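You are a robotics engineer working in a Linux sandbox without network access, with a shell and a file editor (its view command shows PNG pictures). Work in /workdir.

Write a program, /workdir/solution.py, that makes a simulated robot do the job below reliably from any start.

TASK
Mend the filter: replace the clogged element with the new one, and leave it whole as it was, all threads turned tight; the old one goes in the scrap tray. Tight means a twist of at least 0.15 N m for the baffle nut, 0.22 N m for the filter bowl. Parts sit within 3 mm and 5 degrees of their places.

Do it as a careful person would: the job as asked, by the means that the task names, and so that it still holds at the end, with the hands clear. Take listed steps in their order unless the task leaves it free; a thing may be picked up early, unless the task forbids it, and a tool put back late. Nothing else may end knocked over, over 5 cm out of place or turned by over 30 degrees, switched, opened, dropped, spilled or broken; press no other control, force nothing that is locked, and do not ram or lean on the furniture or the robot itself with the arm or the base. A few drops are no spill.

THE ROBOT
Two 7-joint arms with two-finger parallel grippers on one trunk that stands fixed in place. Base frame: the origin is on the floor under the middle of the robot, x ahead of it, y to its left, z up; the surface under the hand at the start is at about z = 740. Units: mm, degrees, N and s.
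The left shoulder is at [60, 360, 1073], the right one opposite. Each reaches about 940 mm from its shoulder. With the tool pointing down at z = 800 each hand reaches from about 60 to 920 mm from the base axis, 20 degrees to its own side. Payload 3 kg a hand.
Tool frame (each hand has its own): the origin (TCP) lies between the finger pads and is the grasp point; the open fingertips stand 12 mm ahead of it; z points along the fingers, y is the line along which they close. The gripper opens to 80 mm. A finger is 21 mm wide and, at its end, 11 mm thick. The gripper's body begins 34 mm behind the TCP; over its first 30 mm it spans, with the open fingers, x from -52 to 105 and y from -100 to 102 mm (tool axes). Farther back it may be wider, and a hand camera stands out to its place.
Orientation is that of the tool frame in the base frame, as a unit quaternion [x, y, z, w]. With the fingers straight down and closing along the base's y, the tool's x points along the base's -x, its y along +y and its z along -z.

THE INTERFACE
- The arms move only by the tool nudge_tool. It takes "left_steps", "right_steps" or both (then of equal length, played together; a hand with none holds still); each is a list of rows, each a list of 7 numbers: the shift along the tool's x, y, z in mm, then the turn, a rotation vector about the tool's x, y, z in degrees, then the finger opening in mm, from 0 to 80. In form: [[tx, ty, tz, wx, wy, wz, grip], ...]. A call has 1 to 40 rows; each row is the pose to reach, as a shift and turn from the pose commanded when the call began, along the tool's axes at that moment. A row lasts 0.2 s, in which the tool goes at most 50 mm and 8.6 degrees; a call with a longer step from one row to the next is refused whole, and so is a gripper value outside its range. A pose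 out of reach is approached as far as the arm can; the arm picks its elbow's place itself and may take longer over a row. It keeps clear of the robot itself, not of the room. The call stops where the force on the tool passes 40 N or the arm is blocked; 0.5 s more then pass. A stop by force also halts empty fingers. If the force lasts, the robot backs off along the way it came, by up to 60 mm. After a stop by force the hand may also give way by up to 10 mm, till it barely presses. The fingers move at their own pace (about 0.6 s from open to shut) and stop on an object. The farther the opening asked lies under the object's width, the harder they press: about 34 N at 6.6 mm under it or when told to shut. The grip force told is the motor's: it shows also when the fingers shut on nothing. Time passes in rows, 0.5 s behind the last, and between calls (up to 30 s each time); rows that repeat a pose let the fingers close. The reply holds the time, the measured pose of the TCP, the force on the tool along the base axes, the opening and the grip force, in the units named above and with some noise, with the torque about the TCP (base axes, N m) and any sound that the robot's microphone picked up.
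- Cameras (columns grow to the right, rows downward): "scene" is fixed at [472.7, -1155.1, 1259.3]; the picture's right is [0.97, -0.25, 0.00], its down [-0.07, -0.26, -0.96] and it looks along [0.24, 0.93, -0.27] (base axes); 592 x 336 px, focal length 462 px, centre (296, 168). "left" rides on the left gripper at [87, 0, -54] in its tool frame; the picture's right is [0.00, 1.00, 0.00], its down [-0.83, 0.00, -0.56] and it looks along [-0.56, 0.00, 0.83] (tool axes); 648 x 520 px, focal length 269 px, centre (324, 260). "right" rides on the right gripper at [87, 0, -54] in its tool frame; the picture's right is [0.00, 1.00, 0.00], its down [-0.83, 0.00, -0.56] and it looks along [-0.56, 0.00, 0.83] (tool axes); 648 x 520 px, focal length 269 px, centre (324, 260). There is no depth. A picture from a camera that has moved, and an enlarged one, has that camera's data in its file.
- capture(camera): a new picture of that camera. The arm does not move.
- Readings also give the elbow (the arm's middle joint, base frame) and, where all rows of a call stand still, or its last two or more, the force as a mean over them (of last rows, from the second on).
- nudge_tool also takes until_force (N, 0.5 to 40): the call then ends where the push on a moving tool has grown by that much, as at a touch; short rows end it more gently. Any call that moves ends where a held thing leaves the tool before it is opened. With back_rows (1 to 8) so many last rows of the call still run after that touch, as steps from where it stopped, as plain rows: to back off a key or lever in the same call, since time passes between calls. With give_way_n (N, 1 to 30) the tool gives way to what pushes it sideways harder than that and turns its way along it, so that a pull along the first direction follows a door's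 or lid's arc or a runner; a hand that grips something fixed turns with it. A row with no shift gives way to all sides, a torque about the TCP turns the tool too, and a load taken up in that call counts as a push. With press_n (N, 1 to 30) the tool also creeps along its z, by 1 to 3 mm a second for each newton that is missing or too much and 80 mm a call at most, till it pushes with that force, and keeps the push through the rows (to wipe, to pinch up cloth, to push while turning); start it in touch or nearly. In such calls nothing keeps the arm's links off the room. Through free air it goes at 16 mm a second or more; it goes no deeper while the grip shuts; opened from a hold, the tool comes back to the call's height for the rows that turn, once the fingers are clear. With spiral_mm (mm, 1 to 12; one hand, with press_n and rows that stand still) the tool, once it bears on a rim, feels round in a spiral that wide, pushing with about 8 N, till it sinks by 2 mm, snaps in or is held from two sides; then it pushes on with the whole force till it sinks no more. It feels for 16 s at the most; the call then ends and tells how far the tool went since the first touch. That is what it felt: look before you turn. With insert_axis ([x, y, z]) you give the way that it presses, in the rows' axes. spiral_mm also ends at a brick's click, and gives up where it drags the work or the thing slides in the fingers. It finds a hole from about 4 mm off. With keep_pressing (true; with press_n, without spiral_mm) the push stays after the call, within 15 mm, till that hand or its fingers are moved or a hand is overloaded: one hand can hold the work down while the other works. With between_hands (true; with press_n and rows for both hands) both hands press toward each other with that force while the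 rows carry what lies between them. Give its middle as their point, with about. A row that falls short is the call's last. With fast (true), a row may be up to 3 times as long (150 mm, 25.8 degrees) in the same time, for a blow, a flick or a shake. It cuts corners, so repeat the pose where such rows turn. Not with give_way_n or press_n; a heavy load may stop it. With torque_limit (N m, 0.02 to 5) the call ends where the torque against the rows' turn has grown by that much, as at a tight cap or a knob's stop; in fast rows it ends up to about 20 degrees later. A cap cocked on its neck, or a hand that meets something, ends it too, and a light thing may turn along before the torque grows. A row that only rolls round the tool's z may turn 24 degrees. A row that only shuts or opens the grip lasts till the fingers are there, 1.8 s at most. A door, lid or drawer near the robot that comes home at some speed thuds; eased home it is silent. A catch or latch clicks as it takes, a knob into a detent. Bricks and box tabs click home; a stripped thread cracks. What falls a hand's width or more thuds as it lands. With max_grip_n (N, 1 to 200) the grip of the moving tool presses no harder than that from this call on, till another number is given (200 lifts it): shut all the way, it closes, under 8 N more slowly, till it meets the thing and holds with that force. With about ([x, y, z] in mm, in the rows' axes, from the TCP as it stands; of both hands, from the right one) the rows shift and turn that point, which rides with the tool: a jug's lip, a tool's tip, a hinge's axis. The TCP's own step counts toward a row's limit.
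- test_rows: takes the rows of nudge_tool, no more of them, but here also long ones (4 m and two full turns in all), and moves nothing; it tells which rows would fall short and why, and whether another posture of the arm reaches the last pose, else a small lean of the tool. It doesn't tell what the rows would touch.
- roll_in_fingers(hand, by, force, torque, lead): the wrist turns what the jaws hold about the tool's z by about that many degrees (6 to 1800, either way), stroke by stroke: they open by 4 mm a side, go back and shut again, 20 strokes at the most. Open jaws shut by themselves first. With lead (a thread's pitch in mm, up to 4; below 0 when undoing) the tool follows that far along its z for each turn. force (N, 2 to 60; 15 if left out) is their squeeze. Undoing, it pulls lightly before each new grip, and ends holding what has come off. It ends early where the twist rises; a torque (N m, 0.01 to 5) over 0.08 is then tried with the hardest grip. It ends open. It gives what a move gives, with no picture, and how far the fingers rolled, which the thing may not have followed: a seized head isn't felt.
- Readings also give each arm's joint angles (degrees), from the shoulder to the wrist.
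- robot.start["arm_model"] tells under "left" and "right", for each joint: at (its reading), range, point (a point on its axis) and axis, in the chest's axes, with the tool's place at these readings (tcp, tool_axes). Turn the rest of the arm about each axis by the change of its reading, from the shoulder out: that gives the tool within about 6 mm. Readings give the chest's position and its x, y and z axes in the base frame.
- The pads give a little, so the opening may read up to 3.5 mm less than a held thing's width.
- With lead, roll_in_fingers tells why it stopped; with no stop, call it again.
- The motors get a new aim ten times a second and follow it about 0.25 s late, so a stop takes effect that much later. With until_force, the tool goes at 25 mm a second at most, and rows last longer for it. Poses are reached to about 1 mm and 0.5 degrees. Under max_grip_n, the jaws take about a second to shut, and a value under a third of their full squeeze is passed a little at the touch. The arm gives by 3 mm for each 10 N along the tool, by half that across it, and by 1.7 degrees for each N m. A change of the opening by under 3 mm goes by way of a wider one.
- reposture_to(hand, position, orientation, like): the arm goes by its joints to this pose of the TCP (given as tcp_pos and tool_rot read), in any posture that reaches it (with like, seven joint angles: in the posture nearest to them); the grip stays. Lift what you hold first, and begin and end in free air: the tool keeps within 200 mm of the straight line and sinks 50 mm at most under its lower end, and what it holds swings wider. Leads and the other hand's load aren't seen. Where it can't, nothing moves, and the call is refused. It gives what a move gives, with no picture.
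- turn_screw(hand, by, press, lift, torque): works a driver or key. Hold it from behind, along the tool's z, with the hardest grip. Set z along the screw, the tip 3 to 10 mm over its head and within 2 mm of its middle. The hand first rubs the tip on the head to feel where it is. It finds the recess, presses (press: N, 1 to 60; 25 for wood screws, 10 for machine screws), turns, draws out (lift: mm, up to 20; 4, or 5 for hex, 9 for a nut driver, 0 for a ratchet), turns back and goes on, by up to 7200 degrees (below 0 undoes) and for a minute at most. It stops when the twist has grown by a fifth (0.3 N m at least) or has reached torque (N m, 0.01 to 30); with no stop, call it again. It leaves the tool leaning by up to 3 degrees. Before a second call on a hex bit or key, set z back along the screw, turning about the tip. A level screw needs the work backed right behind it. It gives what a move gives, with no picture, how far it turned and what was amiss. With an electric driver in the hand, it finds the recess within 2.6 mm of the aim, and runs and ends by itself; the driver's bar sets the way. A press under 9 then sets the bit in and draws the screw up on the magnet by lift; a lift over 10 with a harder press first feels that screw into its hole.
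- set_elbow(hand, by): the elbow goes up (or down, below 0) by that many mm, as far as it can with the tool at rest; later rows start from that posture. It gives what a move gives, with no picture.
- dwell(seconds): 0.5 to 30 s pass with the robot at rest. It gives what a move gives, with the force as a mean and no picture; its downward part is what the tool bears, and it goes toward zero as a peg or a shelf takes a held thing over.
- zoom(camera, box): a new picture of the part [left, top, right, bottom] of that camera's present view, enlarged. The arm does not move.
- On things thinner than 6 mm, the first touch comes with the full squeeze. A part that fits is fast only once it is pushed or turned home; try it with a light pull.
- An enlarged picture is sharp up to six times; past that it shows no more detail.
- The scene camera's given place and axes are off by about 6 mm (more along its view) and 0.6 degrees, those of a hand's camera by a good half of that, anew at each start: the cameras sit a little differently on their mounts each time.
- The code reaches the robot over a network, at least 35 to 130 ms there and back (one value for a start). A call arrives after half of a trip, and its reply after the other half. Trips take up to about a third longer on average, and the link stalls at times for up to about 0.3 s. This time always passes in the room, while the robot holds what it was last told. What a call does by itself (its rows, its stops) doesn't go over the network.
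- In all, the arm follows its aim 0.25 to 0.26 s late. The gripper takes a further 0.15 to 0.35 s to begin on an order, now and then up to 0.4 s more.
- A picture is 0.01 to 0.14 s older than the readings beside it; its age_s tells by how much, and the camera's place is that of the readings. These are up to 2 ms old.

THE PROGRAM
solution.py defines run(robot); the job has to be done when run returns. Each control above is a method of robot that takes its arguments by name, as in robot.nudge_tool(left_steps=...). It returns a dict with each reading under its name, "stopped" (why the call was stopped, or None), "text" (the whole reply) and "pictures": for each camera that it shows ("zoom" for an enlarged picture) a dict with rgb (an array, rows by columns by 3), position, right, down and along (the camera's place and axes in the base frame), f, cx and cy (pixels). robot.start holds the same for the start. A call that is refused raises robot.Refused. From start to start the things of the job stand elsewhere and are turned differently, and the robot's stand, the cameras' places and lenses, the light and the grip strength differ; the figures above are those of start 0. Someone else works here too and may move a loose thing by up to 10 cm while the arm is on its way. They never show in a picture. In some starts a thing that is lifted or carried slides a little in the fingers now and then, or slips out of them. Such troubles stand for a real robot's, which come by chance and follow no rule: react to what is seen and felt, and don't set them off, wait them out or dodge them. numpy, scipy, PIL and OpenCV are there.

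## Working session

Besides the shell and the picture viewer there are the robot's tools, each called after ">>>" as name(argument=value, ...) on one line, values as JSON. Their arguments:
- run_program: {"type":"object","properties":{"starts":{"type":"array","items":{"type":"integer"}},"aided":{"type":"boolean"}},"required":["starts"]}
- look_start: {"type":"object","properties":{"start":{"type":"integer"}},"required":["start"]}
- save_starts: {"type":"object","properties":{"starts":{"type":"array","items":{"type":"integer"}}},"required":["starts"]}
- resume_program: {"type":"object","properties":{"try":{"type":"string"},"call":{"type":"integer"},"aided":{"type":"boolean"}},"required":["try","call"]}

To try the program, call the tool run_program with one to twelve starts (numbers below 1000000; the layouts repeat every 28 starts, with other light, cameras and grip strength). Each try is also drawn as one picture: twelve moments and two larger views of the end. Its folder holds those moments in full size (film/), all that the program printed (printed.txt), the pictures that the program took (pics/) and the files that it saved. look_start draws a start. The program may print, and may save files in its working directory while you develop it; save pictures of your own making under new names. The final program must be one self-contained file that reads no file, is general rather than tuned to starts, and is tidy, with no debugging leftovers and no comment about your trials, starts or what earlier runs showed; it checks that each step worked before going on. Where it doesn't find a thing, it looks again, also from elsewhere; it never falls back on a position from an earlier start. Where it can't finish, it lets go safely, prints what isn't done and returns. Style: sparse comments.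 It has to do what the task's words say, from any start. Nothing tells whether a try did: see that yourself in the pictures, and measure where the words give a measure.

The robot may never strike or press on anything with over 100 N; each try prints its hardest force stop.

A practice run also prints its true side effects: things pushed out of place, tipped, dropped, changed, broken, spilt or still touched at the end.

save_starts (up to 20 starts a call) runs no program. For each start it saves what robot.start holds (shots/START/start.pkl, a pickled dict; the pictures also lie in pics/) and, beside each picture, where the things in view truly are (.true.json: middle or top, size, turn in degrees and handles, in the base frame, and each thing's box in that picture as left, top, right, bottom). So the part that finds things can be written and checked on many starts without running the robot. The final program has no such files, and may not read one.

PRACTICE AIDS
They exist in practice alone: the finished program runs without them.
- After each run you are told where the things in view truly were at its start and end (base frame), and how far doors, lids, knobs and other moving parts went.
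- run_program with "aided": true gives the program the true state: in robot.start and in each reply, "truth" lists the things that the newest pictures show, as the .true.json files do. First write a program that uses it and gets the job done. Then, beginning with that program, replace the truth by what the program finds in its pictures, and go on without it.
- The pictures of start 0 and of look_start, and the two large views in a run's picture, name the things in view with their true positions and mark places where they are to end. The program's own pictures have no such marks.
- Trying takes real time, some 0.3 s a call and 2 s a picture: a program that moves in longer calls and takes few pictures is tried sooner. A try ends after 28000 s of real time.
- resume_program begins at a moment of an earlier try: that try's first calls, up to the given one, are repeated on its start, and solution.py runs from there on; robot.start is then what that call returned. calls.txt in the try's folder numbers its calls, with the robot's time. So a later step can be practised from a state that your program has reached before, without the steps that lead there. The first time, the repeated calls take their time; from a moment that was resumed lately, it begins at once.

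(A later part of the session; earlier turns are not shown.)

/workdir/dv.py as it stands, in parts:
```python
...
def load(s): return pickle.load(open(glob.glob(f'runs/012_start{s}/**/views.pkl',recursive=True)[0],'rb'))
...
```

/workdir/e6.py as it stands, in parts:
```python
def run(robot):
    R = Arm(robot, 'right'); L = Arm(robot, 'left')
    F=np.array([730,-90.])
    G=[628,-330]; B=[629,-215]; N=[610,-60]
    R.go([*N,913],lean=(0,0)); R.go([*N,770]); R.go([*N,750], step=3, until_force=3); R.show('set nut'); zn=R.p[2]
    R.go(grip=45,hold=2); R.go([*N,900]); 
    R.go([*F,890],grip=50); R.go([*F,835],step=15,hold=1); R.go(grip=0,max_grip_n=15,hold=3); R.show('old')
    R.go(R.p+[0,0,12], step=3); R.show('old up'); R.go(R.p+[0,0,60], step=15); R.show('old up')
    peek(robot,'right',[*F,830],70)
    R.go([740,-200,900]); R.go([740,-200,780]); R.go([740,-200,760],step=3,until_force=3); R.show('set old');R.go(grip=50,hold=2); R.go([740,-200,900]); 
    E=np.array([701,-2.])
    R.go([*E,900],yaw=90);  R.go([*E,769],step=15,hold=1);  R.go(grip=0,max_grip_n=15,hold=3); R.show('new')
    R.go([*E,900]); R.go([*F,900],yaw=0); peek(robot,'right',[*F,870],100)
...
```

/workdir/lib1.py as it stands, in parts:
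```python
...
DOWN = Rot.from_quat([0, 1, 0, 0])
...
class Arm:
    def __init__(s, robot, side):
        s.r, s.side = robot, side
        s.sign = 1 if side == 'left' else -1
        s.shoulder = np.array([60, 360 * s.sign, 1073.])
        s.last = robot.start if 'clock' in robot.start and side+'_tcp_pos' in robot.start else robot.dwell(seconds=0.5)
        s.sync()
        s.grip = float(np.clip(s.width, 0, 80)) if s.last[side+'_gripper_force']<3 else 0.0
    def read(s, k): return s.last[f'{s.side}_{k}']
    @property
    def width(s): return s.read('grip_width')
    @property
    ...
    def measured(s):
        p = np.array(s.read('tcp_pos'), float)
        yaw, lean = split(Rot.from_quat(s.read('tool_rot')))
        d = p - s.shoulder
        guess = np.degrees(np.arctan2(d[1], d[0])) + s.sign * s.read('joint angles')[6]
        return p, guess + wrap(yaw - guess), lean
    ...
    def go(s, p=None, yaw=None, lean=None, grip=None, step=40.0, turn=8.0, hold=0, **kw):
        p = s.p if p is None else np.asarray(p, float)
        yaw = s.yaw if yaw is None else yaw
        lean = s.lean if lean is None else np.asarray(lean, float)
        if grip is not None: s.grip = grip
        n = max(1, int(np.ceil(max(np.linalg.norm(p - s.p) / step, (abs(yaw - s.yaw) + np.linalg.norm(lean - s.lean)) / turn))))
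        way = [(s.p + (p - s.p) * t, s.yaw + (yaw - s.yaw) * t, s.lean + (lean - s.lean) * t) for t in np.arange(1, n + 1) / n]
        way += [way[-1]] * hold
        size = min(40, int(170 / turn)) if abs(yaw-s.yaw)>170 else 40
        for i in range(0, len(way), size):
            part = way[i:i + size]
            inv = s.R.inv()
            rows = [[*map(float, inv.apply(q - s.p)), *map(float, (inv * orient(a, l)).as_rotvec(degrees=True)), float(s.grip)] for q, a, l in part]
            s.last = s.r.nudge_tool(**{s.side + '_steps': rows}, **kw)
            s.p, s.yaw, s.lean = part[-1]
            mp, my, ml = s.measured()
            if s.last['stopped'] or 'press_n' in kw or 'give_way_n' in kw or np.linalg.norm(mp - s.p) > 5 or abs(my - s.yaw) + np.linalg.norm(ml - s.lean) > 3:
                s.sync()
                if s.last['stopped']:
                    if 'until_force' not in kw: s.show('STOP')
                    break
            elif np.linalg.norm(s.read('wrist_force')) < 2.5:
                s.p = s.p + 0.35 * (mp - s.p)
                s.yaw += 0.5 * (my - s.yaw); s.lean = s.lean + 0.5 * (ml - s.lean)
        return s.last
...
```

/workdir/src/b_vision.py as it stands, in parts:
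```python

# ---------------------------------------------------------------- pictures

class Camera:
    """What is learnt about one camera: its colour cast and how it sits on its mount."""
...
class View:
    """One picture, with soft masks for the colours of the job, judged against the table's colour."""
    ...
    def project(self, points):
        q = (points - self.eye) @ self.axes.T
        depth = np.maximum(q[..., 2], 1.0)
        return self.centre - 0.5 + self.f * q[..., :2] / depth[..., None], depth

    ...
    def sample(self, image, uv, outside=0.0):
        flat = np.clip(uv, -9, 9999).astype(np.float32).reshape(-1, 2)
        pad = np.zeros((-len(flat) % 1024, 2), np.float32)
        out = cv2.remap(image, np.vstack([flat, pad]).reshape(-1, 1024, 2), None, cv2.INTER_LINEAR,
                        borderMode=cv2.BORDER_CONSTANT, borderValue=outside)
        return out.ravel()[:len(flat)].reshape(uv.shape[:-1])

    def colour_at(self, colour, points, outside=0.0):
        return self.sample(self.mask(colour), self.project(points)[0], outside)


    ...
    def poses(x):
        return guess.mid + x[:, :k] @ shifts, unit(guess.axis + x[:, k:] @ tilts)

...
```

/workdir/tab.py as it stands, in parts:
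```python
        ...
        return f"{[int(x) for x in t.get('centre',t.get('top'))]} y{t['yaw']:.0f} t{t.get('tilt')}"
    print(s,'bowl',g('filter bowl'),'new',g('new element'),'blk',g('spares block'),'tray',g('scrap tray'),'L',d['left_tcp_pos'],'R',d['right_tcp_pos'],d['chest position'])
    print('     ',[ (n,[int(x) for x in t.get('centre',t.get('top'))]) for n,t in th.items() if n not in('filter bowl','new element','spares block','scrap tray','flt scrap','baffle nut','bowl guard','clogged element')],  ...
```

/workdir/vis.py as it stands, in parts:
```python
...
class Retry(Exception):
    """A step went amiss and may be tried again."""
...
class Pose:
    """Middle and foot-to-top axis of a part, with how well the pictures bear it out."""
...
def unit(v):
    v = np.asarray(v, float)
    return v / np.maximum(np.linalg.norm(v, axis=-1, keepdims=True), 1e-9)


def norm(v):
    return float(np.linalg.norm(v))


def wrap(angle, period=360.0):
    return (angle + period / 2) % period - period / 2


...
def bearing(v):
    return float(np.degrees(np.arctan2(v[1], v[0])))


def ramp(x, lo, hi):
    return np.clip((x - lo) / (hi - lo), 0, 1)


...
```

View /tmp/o.png

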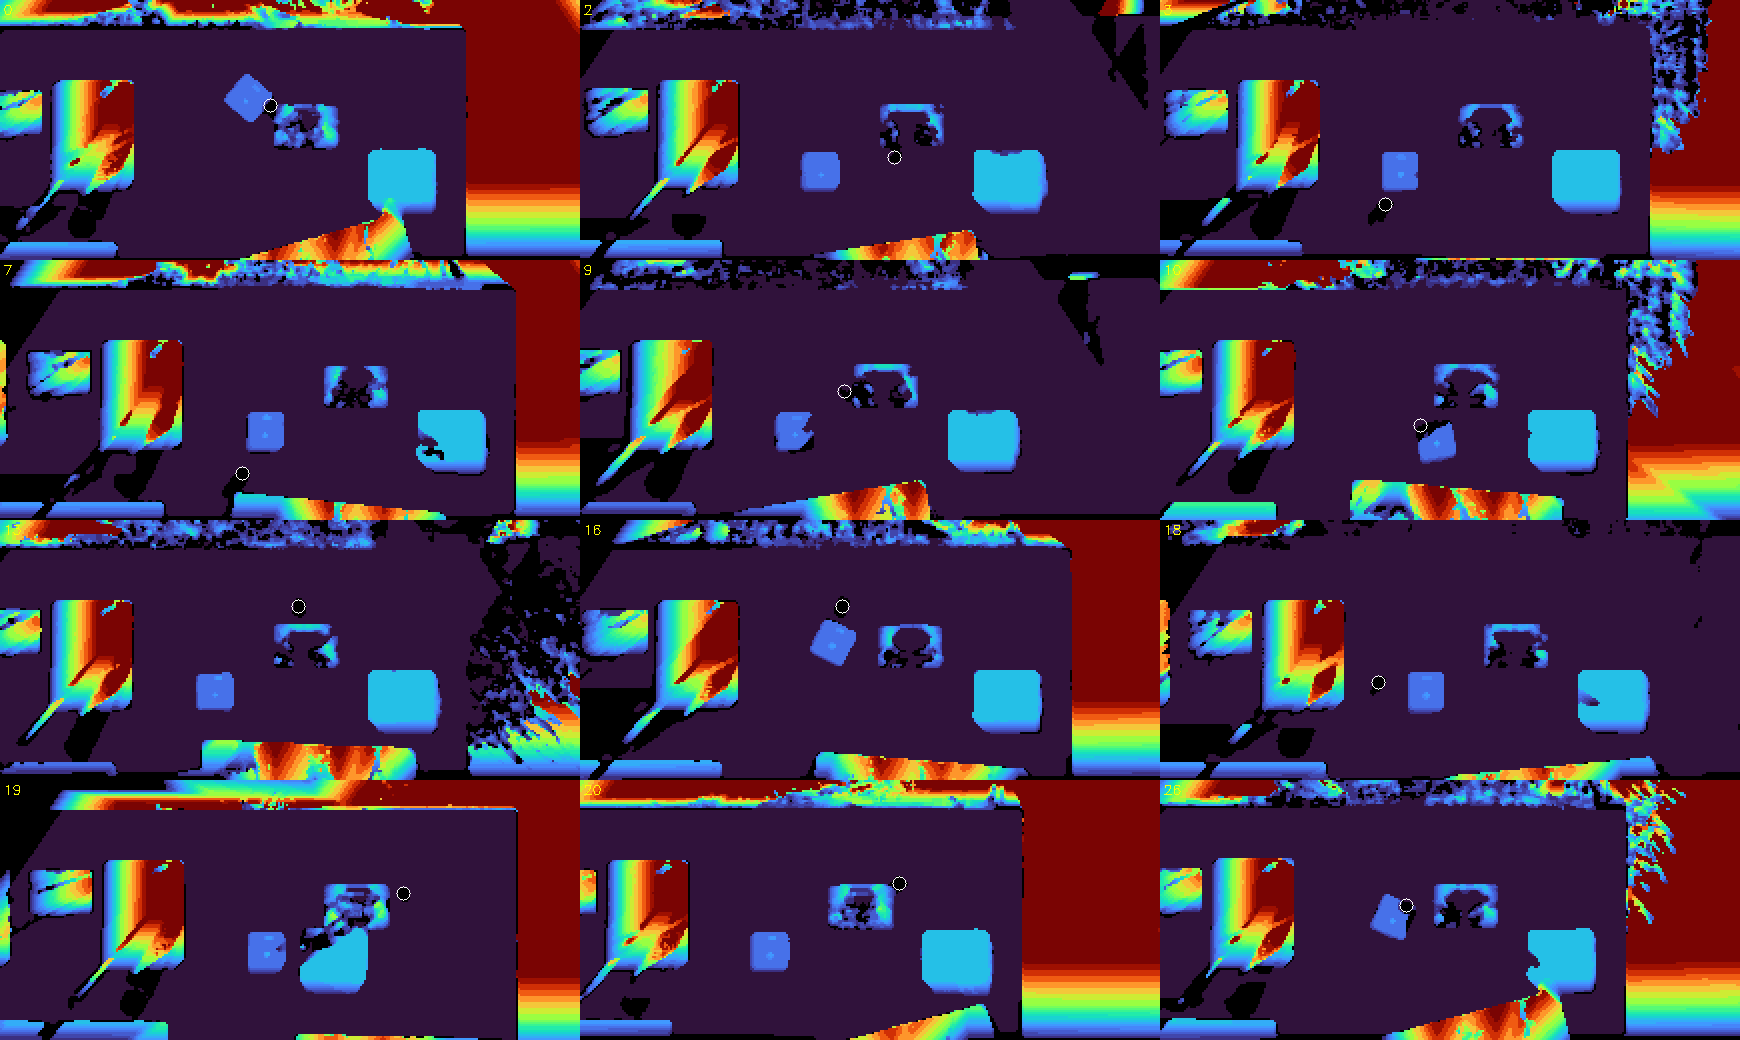

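```bash
cd /workdir && cat > src/c_map.py <<'EOF'


# ---------------------------------------------------------------- the bench

CELL = 2.0
CELLS = np.dstack(np.mgrid[BENCH[0]:BENCH[1]:CELL, BENCH[2]:BENCH[3]:CELL]).astype(np.float32)
MARGINS = ((0, 20.0), (3, 2.0), (7, 0.7), (13, 0.25))  # gap in mm, and the cost of being nearer


def level(z):
    return np.dstack([CELLS, np.full(CELLS.shape[:2], z, np.float32)])


def distance_to(point):
    return np.linalg.norm(CELLS - point[:2], axis=-1)


def cell_of(points):
    index = np.rint((points[..., :2] - CELLS[0, 0]) / CELL).astype(int)
    return np.clip(index[..., 0], 0, CELLS.shape[0] - 1), np.clip(index[..., 1], 0, CELLS.shape[1] - 1)


def swell(heights, gap):
    return cv2.dilate(heights, cv2.getStructuringElement(cv2.MORPH_ELLIPSE, (2 * round(gap / CELL) + 1,) * 2)) + gap


def rims(part, pose, grow=0.0):
    """For each piece of a part, points round both its ends."""
    a = unit(np.cross(pose.axis, [0.6, 0.7, 0.39]))
    ring = RING[:, :2] @ [a, np.cross(pose.axis, a)]
    return [np.vstack([pose.at(part, z) + (r + grow) * ring for z in (z0 - grow, z1 + grow)])
            for r, z0, z1 in part.body]


def cover(shape, corners):
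    hull = cv2.convexHull(np.rint(np.clip(corners, -9999, 9999)).astype(np.int32))
    return cv2.fillConvexPoly(np.zeros(shape, np.float32), hull, 1.0)


def carve(views, poses):
    """The heights that the pictures leave possible, apart from the known parts."""
    known = []
    for view in views:
        known.append(np.zeros_like(view.light))
        for part, pose in poses.items():
            for uv, depth in map(view.project, rims(part, pose, 3.0)):
                known[-1] += cover(view.light.shape, uv) * (depth.min() > 1)
    grid = level(TABLE)[::2, ::2]
    heights, solid = grid[..., 2].copy(), np.ones(grid.shape[:2], bool)
    for z in np.r_[3:60:4, 60:215:10]:
        points = grid[solid] + z * UP
        free, seen = np.zeros((2, len(points)))
        for view, mask in zip(views, known):
            uv = view.project(points)[0]
            behind = view.mask('table') + view.mask('green') * (z > 15) + view.mask('red') * (z > 31)
            free += view.sample(behind, uv) > 0.6
            seen += view.sample(1 - mask, uv) > 0.5
        solid[solid] = (free < 1 + (seen > 5)) & (seen > 0)
        if not solid.any():
            break
        heights[solid] = TABLE + z + 2
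    return cv2.resize(ndimage.median_filter(heights, 3), CELLS.shape[1::-1], interpolation=cv2.INTER_NEAREST)


def find_tray(views):
    """The middle of the red tray's floor, if all of the tray is seen."""
    rim = level(TABLE + 22)
    red = sum(v.colour_at('red', rim) for v in views)
    labels, count = ndimage.label((red > 0.6) & (red > 1.5 * sum(v.colour_at('table', rim) for v in views)))
    if count:
        middle, sides, _ = cv2.minAreaRect(CELLS[labels == np.bincount(labels.ravel())[1:].argmax() + 1])
        if 90 < min(sides) < 135 and 120 < max(sides) < 165:
            return np.array([*middle, TABLE + 4])
    return None


class Bench:
    """Where the parts are, and how high everything else stands."""

    def __init__(self):
        self.poses = {}
        self.filter = self.tray = None
        self.fixed = level(TABLE + 190)[..., 2].copy()

    def seated(self, part):
        return standing(part, [*self.filter, TABLE + part.seat])

    def on_filter(self, part, pose=None):
        pose = pose or self.poses[part]
        return pose.tilt < 12 and norm(pose.mid[:2] - self.filter) < 7 and pose.at(part, 0)[2] > HEAD - 6

    def survey(self, views):
        heights = carve(views, self.poses)
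        off = (CELLS[..., 0] < self.filter[0] - 185) | (CELLS[..., 1] > self.filter[1] + 280)
        heights[off] = TABLE
        out = distance_to(self.filter)
        heights[out < 82] = np.where(swell(heights, 2) > TABLE + 2, np.clip(heights, TABLE + 10, None), TABLE)[out < 82]
        heights[(out < 82) & (heights > TABLE + 34)] = TABLE + 34
        for radius, top in FILTER_BODY:
            heights[out < radius] = top
        self.fixed = heights

    def heights(self, but=None):
        heights = self.fixed.copy()
        if self.tray is not None:
            heights[distance_to(self.tray) < 42] = self.tray[2]
        for part, pose in self.poses.items():
            for points in rims(part, pose) if part is not but else ():
                under = cover(heights.shape, (points[:, 1::-1] - CELLS[0, 0, ::-1]) / CELL) > 0
                heights[under] = np.maximum(heights[under], points[:, 2].max())
        return heights

    def crowding(self, points, but):
        """A cost for how near each set of points comes to things."""
        heights, cells = self.heights(but), cell_of(points)
        return sum(cost * np.sqrt(np.sum(points[..., 2] < swell(heights, gap)[cells], axis=-1))
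                   for gap, cost in MARGINS)

    def free_spot(self, part, shoulder):
        """A place on the table near the filter with room round it for the hand."""
        heights = self.heights(part)
        low = ndimage.distance_transform_edt(heights < TABLE + 3) * CELL
        tall = ndimage.distance_transform_edt(heights < TABLE + 45) * CELL
        cost = (0.15 * distance_to(self.filter) + np.maximum(115 - tall, 0)
                + 3 * np.maximum(part.radius + 35 - low, 0) + 3 * np.maximum(distance_to(shoulder) - 740, 0)
                + 3 * np.maximum(self.filter[0] - 140 - CELLS[..., 0], 0)
                + 3 * np.maximum(abs(CELLS[..., 1] - self.filter[1] + 10) - 220, 0))
        for other, pose in self.poses.items():
            if other is not part:
                cost += np.maximum(135 - distance_to(pose.mid), 0)
        return standing(part, [*CELLS[np.unravel_index(cost.argmin(), cost.shape)], TABLE])
EOF
cat > src/d_arm.py <<'EOF'


# ---------------------------------------------------------------- the arms

def block(x, y, z, spacing=8):
    edges = [np.linspace(a, b, 2 + int((b - a) / s)) for (a, b), s in zip((x, y, z), (spacing, spacing, 26))]
    return np.stack(np.meshgrid(*edges), axis=-1).reshape(-1, 3)


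HAND = np.vstack([block((-22, 22), (-102, 102), (-40, -34))[1::2], block((-28, 28), (-102, 102), (-100, -50), 14),
                  block((-52, -28), (-18, 18), (-85, -44)), block((28, 103), (-14, 14), (-70, -46)),
                  block((103, 112), (-14, 14), (-85, -56)), block((-55, 55), (-55, 55), (-230, -105), 28)])
FINGER = np.vstack([block((-10.5, 10.5), (1, 13), (-10, 12), 6), block((-10.5, 10.5), (8, 26), (-34, -22))])
PITCHES = np.arange(-130, 131, 5)


def hand_points(opening):
    finger = FINGER + [0, opening / 2, 0]
    return np.vstack([HAND, finger, finger * [1, -1, 1]])


def frames(axis, pitches, turns=range(0, 360, 15)):
    """Tool frames that close squarely across an axis, by turn about it and by pitch away from it."""
    side = unit(np.cross(UP, axis)) if axis[2] < 0.9999 else np.array([0.0, 1.0, 0.0])
    base = np.column_stack([np.cross(axis, side), side, -axis])
    about = Rot.from_rotvec(np.outer(turns, axis), degrees=True).as_matrix()
    return about[:, None] @ base @ Rot.from_rotvec(np.outer(pitches, [0, 1, 0]), degrees=True).as_matrix()


def leant(lean):
    return Rot.from_rotvec([lean[1], -lean[0], 0], degrees=True)


def yaw_and_lean(rot):
    z = rot.apply(UP)
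    lean = np.degrees(np.arctan2(norm(z[:2]), -z[2])) * unit(z[:2])
    return bearing((leant(lean).inv() * rot).apply([-1, 0, 0])), lean


@dataclass
class Aim:
    """A pose of the tool: pointing down, turned by yaw (not wrapped), then leant toward base x and y."""
    p: np.ndarray
    yaw: float
    lean: np.ndarray

    @property
    def rot(self):
        return leant(self.lean) * Rot.from_euler('z', self.yaw, degrees=True) * DOWN

    def moved(self, shift):
        return replace(self, p=self.p + shift)

    def back(self, distance):
        return self.moved(self.rot.apply([0, 0, -distance]))

    def at_least(self, z):
        return self.moved(UP * max(z - self.p[2], 0))

    def angle_to(self, other):
        return abs(other.yaw - self.yaw) + norm(other.lean - self.lean)

    def toward(self, other, t):
        return Aim(self.p + t * (other.p - self.p), self.yaw + t * (other.yaw - self.yaw),
                   self.lean + t * (other.lean - self.lean))

    def way_to(self, other, step, turn):
        n = int(np.ceil(max(norm(other.p - self.p) / step, self.angle_to(other) / turn, 1)))
        return [self.toward(other, (i + 1) / n) for i in range(n)]


class Arm:
    def __init__(self, robot, side):
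        self.robot, self.side = robot, side
        self.sign = 1 if side == 'left' else -1
        self.shoulder = np.array(robot.start['chest position']) + [60, 360 * self.sign, 0]
        self.camera = Camera()
        self.reply = robot.start
        self.aim = self.measured()
        self.opening = 80.0
        self.load = self.grasp = None  # the part held, and its pose in the tool's frame

    def reading(self, name):
        return self.reply[f'{self.side}_{name}']

    def measured(self):
        p = np.array(self.reading('tcp_pos'), float)
        yaw, lean = yaw_and_lean(Rot.from_quat(self.reading('tool_rot')))
        by_joint = bearing(p - self.shoulder) + self.sign * self.reading('joint angles')[6]
        return Aim(p, by_joint + wrap(yaw - by_joint), lean)

    def middle_yaw(self, p):
        """The yaw at which the last joint is in the middle of its range."""
        return bearing(p - self.shoulder) - 45 * self.sign

    def aim_of(self, p, frame):
        yaw, lean = yaw_and_lean(Rot.from_matrix(frame))
        return Aim(p, self.middle_yaw(p) + wrap(yaw - self.middle_yaw(p)), lean)

    def strain(self, p, frame):
        """A cost for how near tool poses lie to the arm's limits; infinite beyond them."""
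        z = frame[..., 2]
        span = p - 207 * z - self.shoulder
        out = unit(span - z * np.sum(span * z, axis=-1, keepdims=True))
        stretch = np.linalg.norm(span - 88 * out, axis=-1)
        twist = np.degrees(np.arctan2(-np.sum(out * frame[..., 1], axis=-1), -np.sum(out * frame[..., 0], axis=-1)))
        joint = abs(wrap(self.sign * twist + 45))
        outward = np.sum(z[..., :2] * unit(span[..., :2]), axis=-1)
        cost = 4 * ramp(stretch, 680, 708) + 2 * ramp(joint, 100, 145) + 6 * ramp(outward, 0.4, 0.8)
        return np.where((stretch > 708) | (joint > 145) | (z[..., 2] > -0.55), np.inf, cost)

    def rows(self, way):
        inverse = self.aim.rot.inv()
        return {f'{self.side}_steps': [[*inverse.apply(a.p - self.aim.p).tolist(),
                                        *(inverse * a.rot).as_rotvec(degrees=True).tolist(), float(self.opening)]
                                       for a in way]}

    def can_reach(self, goal):
        above = goal.at_least(min(self.aim.p[2], TABLE + 160))
        try:
            return 'every row is in reach' in self.robot.test_rows(**self.rows(self.aim.way_to(above, 200, 45) + [goal]))
        except self.robot.Refused:
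            return False

    def go(self, goal=None, opening=None, step=40.0, turn=8.0, hold=0, **options):
        """Move in a straight line. Tells whether a touch or a twist ended the move."""
        self.opening = self.opening if opening is None else min(opening, 80.0)
        way = self.aim.way_to(goal or self.aim, min(step, 25) if self.load else step, turn)
        way += way[-1:] * hold
        size = int(min(40, 170 / turn)) if self.aim.angle_to(way[-1]) > 170 else 40
        for i in range(0, len(way), size):
            self.reply = self.robot.nudge_tool(**self.rows(way[i:i + size]), **options)
            self.aim, real = way[i:i + size][-1], self.measured()
            astray = norm(real.p - self.aim.p) > 6 or real.angle_to(self.aim) > 4
            if self.reply['stopped'] or astray or 'press_n' in options:
                self.aim = real
            elif norm(self.reading('wrist_force')) < 2.5:
                self.aim = self.aim.toward(real, 0.4)
            self.check_load()
            if self.reply['stopped'] or astray:
                if options.keys() & {'until_force', 'torque_limit', 'press_n'}:
                    return True
                raise Retry(f'the {self.side} arm did not arrive ({self.reply["stopped"]})')
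        return False

    def check_load(self):
        if self.load and self.reading('grip_width') < self.load.width - 8:
            part, self.load = self.load, None
            raise Retry(f'the {part.name} is no longer in the fingers')

    def close_on(self, part, pose):
        self.go(opening=0, hold=6, max_grip_n=part.squeeze)
        width = self.reading('grip_width')
        if not -4 < width - part.width < (13 if part is NUT else 4):
            self.go(opening=part.width + GAPE)
            raise Retry(f'the fingers shut to {width:.0f} mm, which is not the {part.name}')
        self.take(part, pose)

    def take(self, part, pose):
        inverse = self.aim.rot.inv()
        self.load, self.grasp = part, Pose(inverse.apply(pose.mid - self.aim.p) * [1, 0, 1], inverse.apply(pose.axis))

    def load_pose(self):
        return Pose(self.aim.p + self.aim.rot.apply(self.grasp.mid), self.aim.rot.apply(self.grasp.axis))

    def release(self):
        part, self.load = self.load, None
        self.go(opening=part.width + GAPE, hold=3)

    def roll(self, **options):
        """Turn what is between the jaws; gives the angle and the reason for stopping."""
        self.reply = self.robot.roll_in_fingers(hand=self.side, **options)
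        self.aim = self.measured()
        self.opening = 0.0 if self.reading('gripper_force') > 3 else min(self.reading('grip_width'), 80.0)
        return self.reply

    def twist(self):
        """The torque about the vertical, as a mean of several readings."""
        return np.mean([self.robot.dwell(seconds=0.5)[f'{self.side}_wrist_torque'][2] for _ in range(6)])

    def view(self):
        return View(self.robot.capture(camera=self.side)['pictures'][self.side], self.camera, ABOVE_FINGERS)

    def close_up(self, wide, point, radius):
        """An enlarged picture round a point, lit like the wide one."""
        uv, depth = wide.project(point)
        half = np.clip(radius * wide.f / depth, 45, 165) * np.array([1.25, 1.0])
        uv = np.clip(uv, half, PICTURE - half)
        left, top, right, bottom = box = np.r_[uv - half, uv + half].astype(int).tolist()
        pic = self.robot.zoom(camera=self.side, box=box)['pictures']['zoom']
        return View(pic, self.camera, level=np.median(wide.all_light[top:bottom, left:right]))
EOF
grep -h "fingers rolled\|strokes" runs/*/printed.txt | head -8 | cut -c1-400; grep -h "in reach\|fall short" runs/*/printed.txt | sort | uniq | head -5 | cut -c1-400; cat e6.py | head -40; ls runs
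```

```text
     ['fingers rolled: -180.0', 'strokes: 3']
     ['fingers rolled: -360.0', 'strokes: 3']
     ['fingers rolled: -590.0', 'strokes: 4']
['stopped', 'text', 'clock', 'left_tcp_pos', 'left_tool_rot', 'left_wrist_force', 'left_wrist_torque', 'left_grip_width', 'left_gripper_force', 'left_joint angles', 'left_elbow', 'right_tcp_pos', 'right_tool_rot', 'right_wrist_force', 'right_wrist_torque', 'right_grip_width', 'right_gripper_force', 'right_joint angles', 'right_elbow', 'chest position', 'chest axes', 'fingers rolled', 'strokes', 't
     ['fingers rolled: -880.0', 'strokes: 6']
     ['fingers rolled: -950.0', 'strokes: 6']
     ['fingers rolled: -180.0', 'strokes: 2']
     ['fingers rolled: -950.0', 'strokes: 6']
every row is in reach dict_keys(['stopped', 'text', 'every row is in reach', 'pictures'])
right hand would fall short: row 1 (row 1: the arm is stretched; short by 187.0 mm and 0.0 degrees; no clear posture reaches the last pose from here) dict_keys(['stopped', 'text', 'right hand would fall short', 'pictures'])
def run(robot):
    R = Arm(robot, 'right'); L = Arm(robot, 'left')
    F=np.array([730,-90.])
    G=[628,-330]; B=[629,-215]; N=[610,-60]
    R.go([*N,913],lean=(0,0)); R.go([*N,770]); R.go([*N,750], step=3, until_force=3); R.show('set nut'); zn=R.p[2]
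    R.go(grip=45,hold=2); R.go([*N,900]); 
    R.go([*F,890],grip=50); R.go([*F,835],step=15,hold=1); R.go(grip=0,max_grip_n=15,hold=3); R.show('old')
    R.go(R.p+[0,0,12], step=3); R.show('old up'); R.go(R.p+[0,0,60], step=15); R.show('old up')
    peek(robot,'right',[*F,830],70)
    R.go([740,-200,900]); R.go([740,-200,780]); R.go([740,-200,760],step=3,until_force=3); R.show('set old');R.go(grip=50,hold=2); R.go([740,-200,900]); 
    E=np.array([701,-2.])
    R.go([*E,900],yaw=90);  R.go([*E,769],step=15,hold=1);  R.go(grip=0,max_grip_n=15,hold=3); R.show('new')
    R.go([*E,900]); R.go([*F,900],yaw=0); peek(robot,'right',[*F,870],100)
    R.go([F[0]+3,F[1]-2,850],step=15); R.show('over')
    R.go(R.p-[0,0,25],step=3,until_force=4); R.show('touch')
    R.go(hold=3,press_n=10,spiral_mm=5); R.show('spiral')
    peek(robot,'right',[*F,830],100)
    R.go(grip=50,hold=2); R.go([*F,900],lean=(0,0))
    T=peek(robot,'right',[*F,830],60)
    R.go([*N,900],grip=45); T=peek(robot,'right',[*N,750],60)
    R.go([*N,zn],step=20,hold=1); R.go(grip=0,max_grip_n=20,hold=3); R.show('nut')
    R.go([*N,900]); R.go([*F,900],yaw=180)
    R.go([F[0]+2,F[1]+1.5,880],step=10); peek(robot,'right',[*F,860],80)
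    R.go(R.p-[0,0,20],step=2,until_force=3); R.show('touch')
    peek(robot,'scene',[*F,850],25)
    R.go(hold=3,press_n=8,spiral_mm=4); R.show('spiral')
    peek(robot,'scene',[*F,850],25)
    for i in range(5):
        R.roll(by=1800, force=15, lead=1.0, torque=0.2); R.show('roll')
        peek(robot,'scene',[*F,850],25)
        if R.last['stopped']: break
003_start1
004_start1
005_start1
006_start1
007_start1
008_start1
009_start1
010_start1
011_start1
012_start0
012_start10
012_start13
012_start16
012_start18
012_start19
012_start2
012_start20
012_start26
012_start3
012_start7
012_start9
013_start26
```

```bash
cd /workdir && grep -h -i "spiral\|roll\b\|touch\|snap" runs/00[5-9]*/printed.txt runs/01[01]*/printed.txt | cut -c1-330 | awk '!s[substr($0,1,12)]++' | head -30; grep -h -B1 -A3 -i "leaves\|left the\|slip" runs/*/printed.txt | cut -c1-300 | head; cat runs/010_start1/printed.txt | cut -c1-260 | head -30
```

```text
roll clk 145.2 pos [729.9, -89.5, 879.3] rot [  -0.3   -0.4 -129.7] F [0.1, 0.6, -1.0] T [0.01, -0.03, 0.05] w 46.7 gf 27.3 J [-7.1, 51.5, 39.8, 81.0, -35.0, 60.5, -190.8] stop it has come off its thread and is still held
roll clk 239.6 pos [730.0, -89.9, 862.9] rot [   0.4    0.2 -119.5] F [-0.7, -0.5, 0.9] T [0.03, 0.0, -0.02] w 33.1 gf 0.1 J [-12.0, 56.6, 47.2, 81.2, -44.4, 61.3, -196.9] stop 
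roll t98.7 p[730.4 -90.  873.1] yaw230.2 lean[-0.1 -0.2] F[-0.2, 0.1, 0.4] T[-0.01, -0.02, -0.01] w71.1 gf0.3 J[  -7   52   40   81  -36   60 -190] 
roll t117.4 p[729.9 -90.1 879. ] yaw230.2 lean[-0.1 -0.2] F[-0.3, -0.4, -1.4] T[-0.01, 0.0, -0.01] w46.7 gf28.0 J[  -7   51   40   81  -35   60 -190] it has come off its thread and is still held
roll t206.3 p[731.2 -90.1 863.5] yaw230.1 lean[ 0.3 -0.4] F[0.4, 1.3, 0.1] T[-0.01, 0.0, 0.0] w34.1 gf0.0 J[  -7   53   39   82  -37   59 -190] 
roll t280.5 p[729.3 -91.  865.3] yaw230.2 lean[0.5 0.1] F[1.0, 0.7, -0.3] T[-0.01, -0.02, -0.01] w34.1 gf0.2 J[  -7   52   39   82  -36   58 -190] 
roll t311.6 p[729.1 -91.  872.5] yaw230.6 lean[0.5 0.2] F[0.4, -0.5, 0.0] T[-0.01, -0.03, -0.01] w21.0 gf27.0 J[  -7   51   39   82  -35   58 -191] it has come off its thread and is still held
touch t371.7 p[732.6 -90.8 834.9] yaw0.1 lean[-0.2  0.2] F[0.7, 1.5, 0.0] T[0.01, 0.06, 0.02] w24.6 gf14.5 J[20 48  2 82 -1 50 22] stopped in row 8 (right hand): the force on the tool changed by as much as was asked
spiral t377.6 p[730.5 -89.7 833.8] yaw0.1 lean[0.6 0.6] F[1.0, 1.4, 0.4] T[-0.01, -0.02, -0.02] w24.6 gf14.7 J[20 47  2 84 -1 49 22] stopped in row 4 (right hand): it sank and bears again, or is held from two sides; the commanded pose is now the measured one
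     ['the right tool went since the first touch: [-1.7, 0.0, -0.5]']
touch t398.1 p[732.2 -87.8 873.9] yaw179.8 lean[-0.1 -0.1] F[-0.4, -0.1, -0.2] T[0.01, -0.01, 0.01] w21.1 gf16.9 J[  -1   49   30   81  -27   57 -144] stopped in row 6 (right hand): the force on the tool changed by as much as was asked
spiral t402.4 p[730.4 -90.1 867.5] yaw179.9 lean[0. 0.] F[0.6, -0.6, 0.5] T[0.03, -0.02, -0.02] w21.1 gf17.0 J[  -1   49   30   82  -27   56 -144] stopped in row 4 (right hand): it sank and bears again, or is held from two sides; the commanded pose is now the measured one
roll t467.3 p[729.1 -91.1 865.9] yaw-90.6 lean[-0.4 -0.7] F[-0.5, 0.6, 1.0] T[-0.02, -0.01, -0.01] w33.2 gf0.1 J[ 34  46 -15  82  13  54 106] 
roll t529.4 p[731.5 -90.5 861.6] yaw-90.5 lean[-0.6 -0.2] F[0.0, -0.1, 0.1] T[-0.01, -0.03, -0.02] w34.0 gf0.1 J[ 33  46 -14  82  13  54 106] 
roll t555.8 p[731.  -90.4 861.1] yaw4.0 lean[-0.6 -0.1] F[-0.4, -0.4, 1.0] T[-0.01, -0.04, 0.0] w33.3 gf0.1 J[20 45  3 83 -2 53 19] the twist at the wrist rose to the torque asked for
touch t608.3 p[730.8 -92.5 871.9] yaw200.1 lean[-0.3 -0.2] F[1.0, 0.7, -0.3] T[-0.01, 0.0, 0.0] w0.0 gf3.9 J[  -1   48   30   82  -26   57 -165] stopped in row 8 (right hand): the force on the tool changed by as much as was asked
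spiral t618.8 p[728.1 -92.  873.3] yaw200.0 lean[-0.1 -0. ] F[-0.5, 0.4, -0.1] T[-0.01, -0.03, -0.01] w0.0 gf0.1 J[  -1   48   30   83  -27   56 -164] stopped in row 4 (right hand): the force on the tool passed its limit at 40 N (the readings are from after the stop); the commanded pose is now the measured one
roll t621.2 p[728.1 -91.8 873.3] yaw200.0 lean[-0.1 -0. ] F[0.3, 0.0, 0.1] T[0.01, 0.01, 0.0] w0.0 gf0.1 J[  -1   48   30   83  -27   56 -164] the jaws are shut, and hold nothing
touch t664.8 p[731.7 -90.3 865. ] yaw0.2 lean[0.5 0. ] F[0.7, 0.6, -2.2] T[-0.08, -0.03, -0.02] w56.2 gf21.4 J[24 44 -2 83  2 52 21] stopped in row 20 (right hand): the force on the tool changed by as much as was asked
     ['heard: snap', 'stops so far: 1, the hardest at 40 N']
touch t606.5 p[730.2 -90.1 876.4] yaw199.9 lean[-0.5  0. ] F[-1.9, 1.8, -2.1] T[0.02, 0.02, -0.04] w46.9 gf19.5 stopped in row 6 (right hand): the force on the tool changed by as much as was asked
spiral t610.9 p[730.3 -89.9 876.2] yaw200.4 lean[-0.4 -0.3] F[-2.1, -1.2, 1.1] T[0.01, 0.0, -0.05] w46.9 gf18.9 stopped in row 4 (right hand): it sank and bears again, or is held from two sides; the commanded pose is now the measured one
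roll t689.0 p[729.5 -89.9 870.8] yaw65.9 lean[-0.5 -0.7] F[-0.3, -0.4, 0.0] T[-0.04, -0.01, 0.02] w70.8 gf0.0 the twist at the wrist rose to the torque asked for
grip t566.5 p[728.9 -90.2 858.3] yaw59.7 lean[0.2 0.4] F[-0.7, 0.7, 0.1] T[-0.03, 0.05, -0.11] w20.3 gf37.1 J[ 12  46  13  84 -12  52 -32] 
gw t568.3 p[728.9 -90.2 858.3] yaw59.5 lean[0.1 0.5] F[-0.1, -1.7, 1.7] T[0.01, -0.17, -0.13] w20.3 gf37.2 J[ 12  46  13  84 -12  52 -32] 
      T new element [730, -90, 824] y112 t0; baffle nut [730, -90, 852] y-103 t0; filter bowl [630, -216, 791] y91 t0; bowl guard [627, -329, 778] y-90 t0; clogged element [742, -201, 758] y-90 t0
tw t569.7 p[728.9 -90.2 858.3] yaw56.9 lean[0.2 0.4] F[6.0, 0.5, -0.3] T[-0.11, 0.11, -0.01] w19.8 gf37.0 J[ 12  46  13  84 -11  52 -29] 
tw t570.9 p[728.8 -90.3 858.3] yaw53.8 lean[0.3 0.5] F[3.0, 0.3, 0.5] T[0.06, -0.06, 0.22] w19.8 gf37.0 J[ 12  45  12  84 -11  52 -26] 
tw t572.2 p[728.8 -90.2 858.3] yaw51.0 lean[0.4 0.3] F[2.9, -2.2, 0.4] T[-0.08, 0.07, 0.1] w19.8 gf36.9 J[ 13  45  12  84 -10  51 -24] 
      T new element [730, -90, 824] y112 t0; baffle nut [730, -90, 852] y-107 t0; filter bowl [630, -216, 791] y91 t0; bowl guard [627, -329, 778] y-90 t0; clogged element [742, -201, 758] y-90 t0
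tw t573.5 p[728.8 -90.1 858.3] yaw47.9 lean[0.2 0.5] F[4.2, -1.7, -0.3] T[0.04, -0.12, 0.18] w19.8 gf37.2 J[ 13  45  11  84 -10  52 -21] 
tw t574.8 p[728.8 -90.1 858.3] yaw44.9 lean[0.4 0.4] F[5.1, -1.3, -0.1] T[0.09, 0.1, 0.32] w19.8 gf36.7 J[ 14  45  11  84  -9  51 -18] 
tw t576.0 p[728.8 -90.  858.3] yaw42.2 lean[0.2 0.4] F[2.4, -2.6, 0.8] T[0.13, 0.03, 0.36] w19.8 gf36.9 J[ 14  45  10  84  -9  52 -16] 
      T new element [730, -90, 824] y112 t0; baffle nut [730, -90, 852] y-114 t0; filter bowl [630, -216, 791] y91 t0; bowl guard [627, -329, 778] y-90 t0; clogged element [742, -201, 758] y-90 t0
tw t577.4 p[728.8 -90.  858.3] yaw39.4 lean[0.3 0.5] F[3.1, -1.9, 0.3] T[0.09, 0.15, 0.3] w19.8 gf37.7 J[ 14  45  10  84  -8  51 -13] 
tw t578.6 p[728.8 -90.  858.3] yaw36.3 lean[0.  0.3] F[1.0, -2.5, 1.1] T[0.26, -0.06, 0.33] w19.7 gf37.1 J[ 15  45   9  84  -8  52 -10] 
tw t579.9 p[728.8 -89.9 858.3] yaw33.5 lean[0.1 0.1] F[0.4, -0.3, 0.3] T[-0.07, -0.09, 0.47] w19.7 gf37.5 J[15 45  8 84 -7 52 -8] 
      T new element [730, -90, 824] y112 t0; baffle nut [730, -90, 852] y-121 t0; filter bowl [630, -216, 791] y91 t0; bowl guard [627, -329, 778] y-90 t0; clogged element [742, -201, 758] y-90 t0
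tw t581.2 p[728.7 -90.  858.3] yaw30.1 lean[-0.1  0.3] F[1.0, -1.6, 1.0] T[0.0, 0.07, 0.29] w20.2 gf37.4 J[16 45  8 84 -7 52 -5] 
tw t582.5 p[728.5 -90.  858.3] yaw27.1 lean[0.2 0.2] F[3.0, -3.7, 0.3] T[0.14, -0.01, 0.27] w20.3 gf38.0 J[16 45  7 84 -6 51 -2] 
tw t583.9 p[728.4 -90.  858.3] yaw24.0 lean[0.1 0.2] F[3.3, -3.0, 0.5] T[0.07, -0.04, 0.36] w20.9 gf36.9 J[17 45  7 84 -6 51  1] 
      T new element [730, -90, 824] y112 t0; baffle nut [730, -90, 852] y-121 t0; filter bowl [630, -216, 791] y91 t0; bowl guard [627, -329, 778] y-90 t0; clogged element [742, -201, 758] y-90 t0
bowl t595.7 p[ 630.5 -219.   814.2] yaw0.1 lean[-0.1  0.1] F[-0.1, 1.4, 0.5] T[-0.01, 0.02, -0.02] w47.4 gf18.3 J[ 12  30   2 118  -2  32  15] 
touch t608.3 p[730.8 -92.5 871.9] yaw200.1 lean[-0.3 -0.2] F[1.0, 0.7, -0.3] T[-0.01, 0.0, 0.0] w0.0 gf3.9 J[  -1   48   30   82  -26   57 -165] stopped in row 8 (right hand): the force on the tool changed by as much as was asked
      T new element [730, -90, 824] y112 t0; baffle nut [730, -90, 852] y-121 t0; filter bowl [630, -210, 791] y91 t0; bowl guard [627, -329, 778] y-90 t0; clogged element [742, -201, 758] y-90 t0
spiral t618.8 p[728.1 -92.  873.3] yaw200.0 lean[-0.1 -0. ] F[-0.5, 0.4, -0.1] T[-0.01, -0.03, -0.01] w0.0 gf0.1 J[  -1   48   30   83  -27   56 -164] stopped in row 4 (right hand): the force on the tool passed its limit at 40 N (the readings are from after th
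     ['the right tool went since the first touch: [-3.1, 1.1, 0.0]', 'stops so far: 1, the hardest at 40 N']
      T new element [730, -90, 824] y112 t0; baffle nut [730, -90, 852] y-121 t0; filter bowl [630, -210, 791] y91 t0; bowl guard [627, -329, 778] y-90 t0; clogged element [742, -201, 758] y-90 t0
roll t621.2 p[728.1 -91.8 873.3] yaw200.0 lean[-0.1 -0. ] F[0.3, 0.0, 0.1] T[0.01, 0.01, 0.0] w0.0 gf0.1 J[  -1   48   30   83  -27   56 -164] the jaws are shut, and hold nothing
     ['stops so far: 1, the hardest at 40 N', 'fingers rolled: 0.0', 'strokes: 0']
      T new element [730, -90, 824] y112 t0; baffle nut [730, -90, 852] y-121 t0; filter bowl [630, -210, 791] y91 t0; bowl guard [627, -329, 778] y-90 t0; clogged element [742, -201, 758] y-90 t0
grip t627.4 p[728.  -91.7 873.4] yaw59.8 lean[-0.3 -0. ] F[0.2, 0.2, -0.5] T[-0.02, -0.02, 0.0] w0.0 gf0.0 J[ 17  44   6  84  -5  53 -35] 
     ['stops so far: 1, the hardest at 40 N']
```

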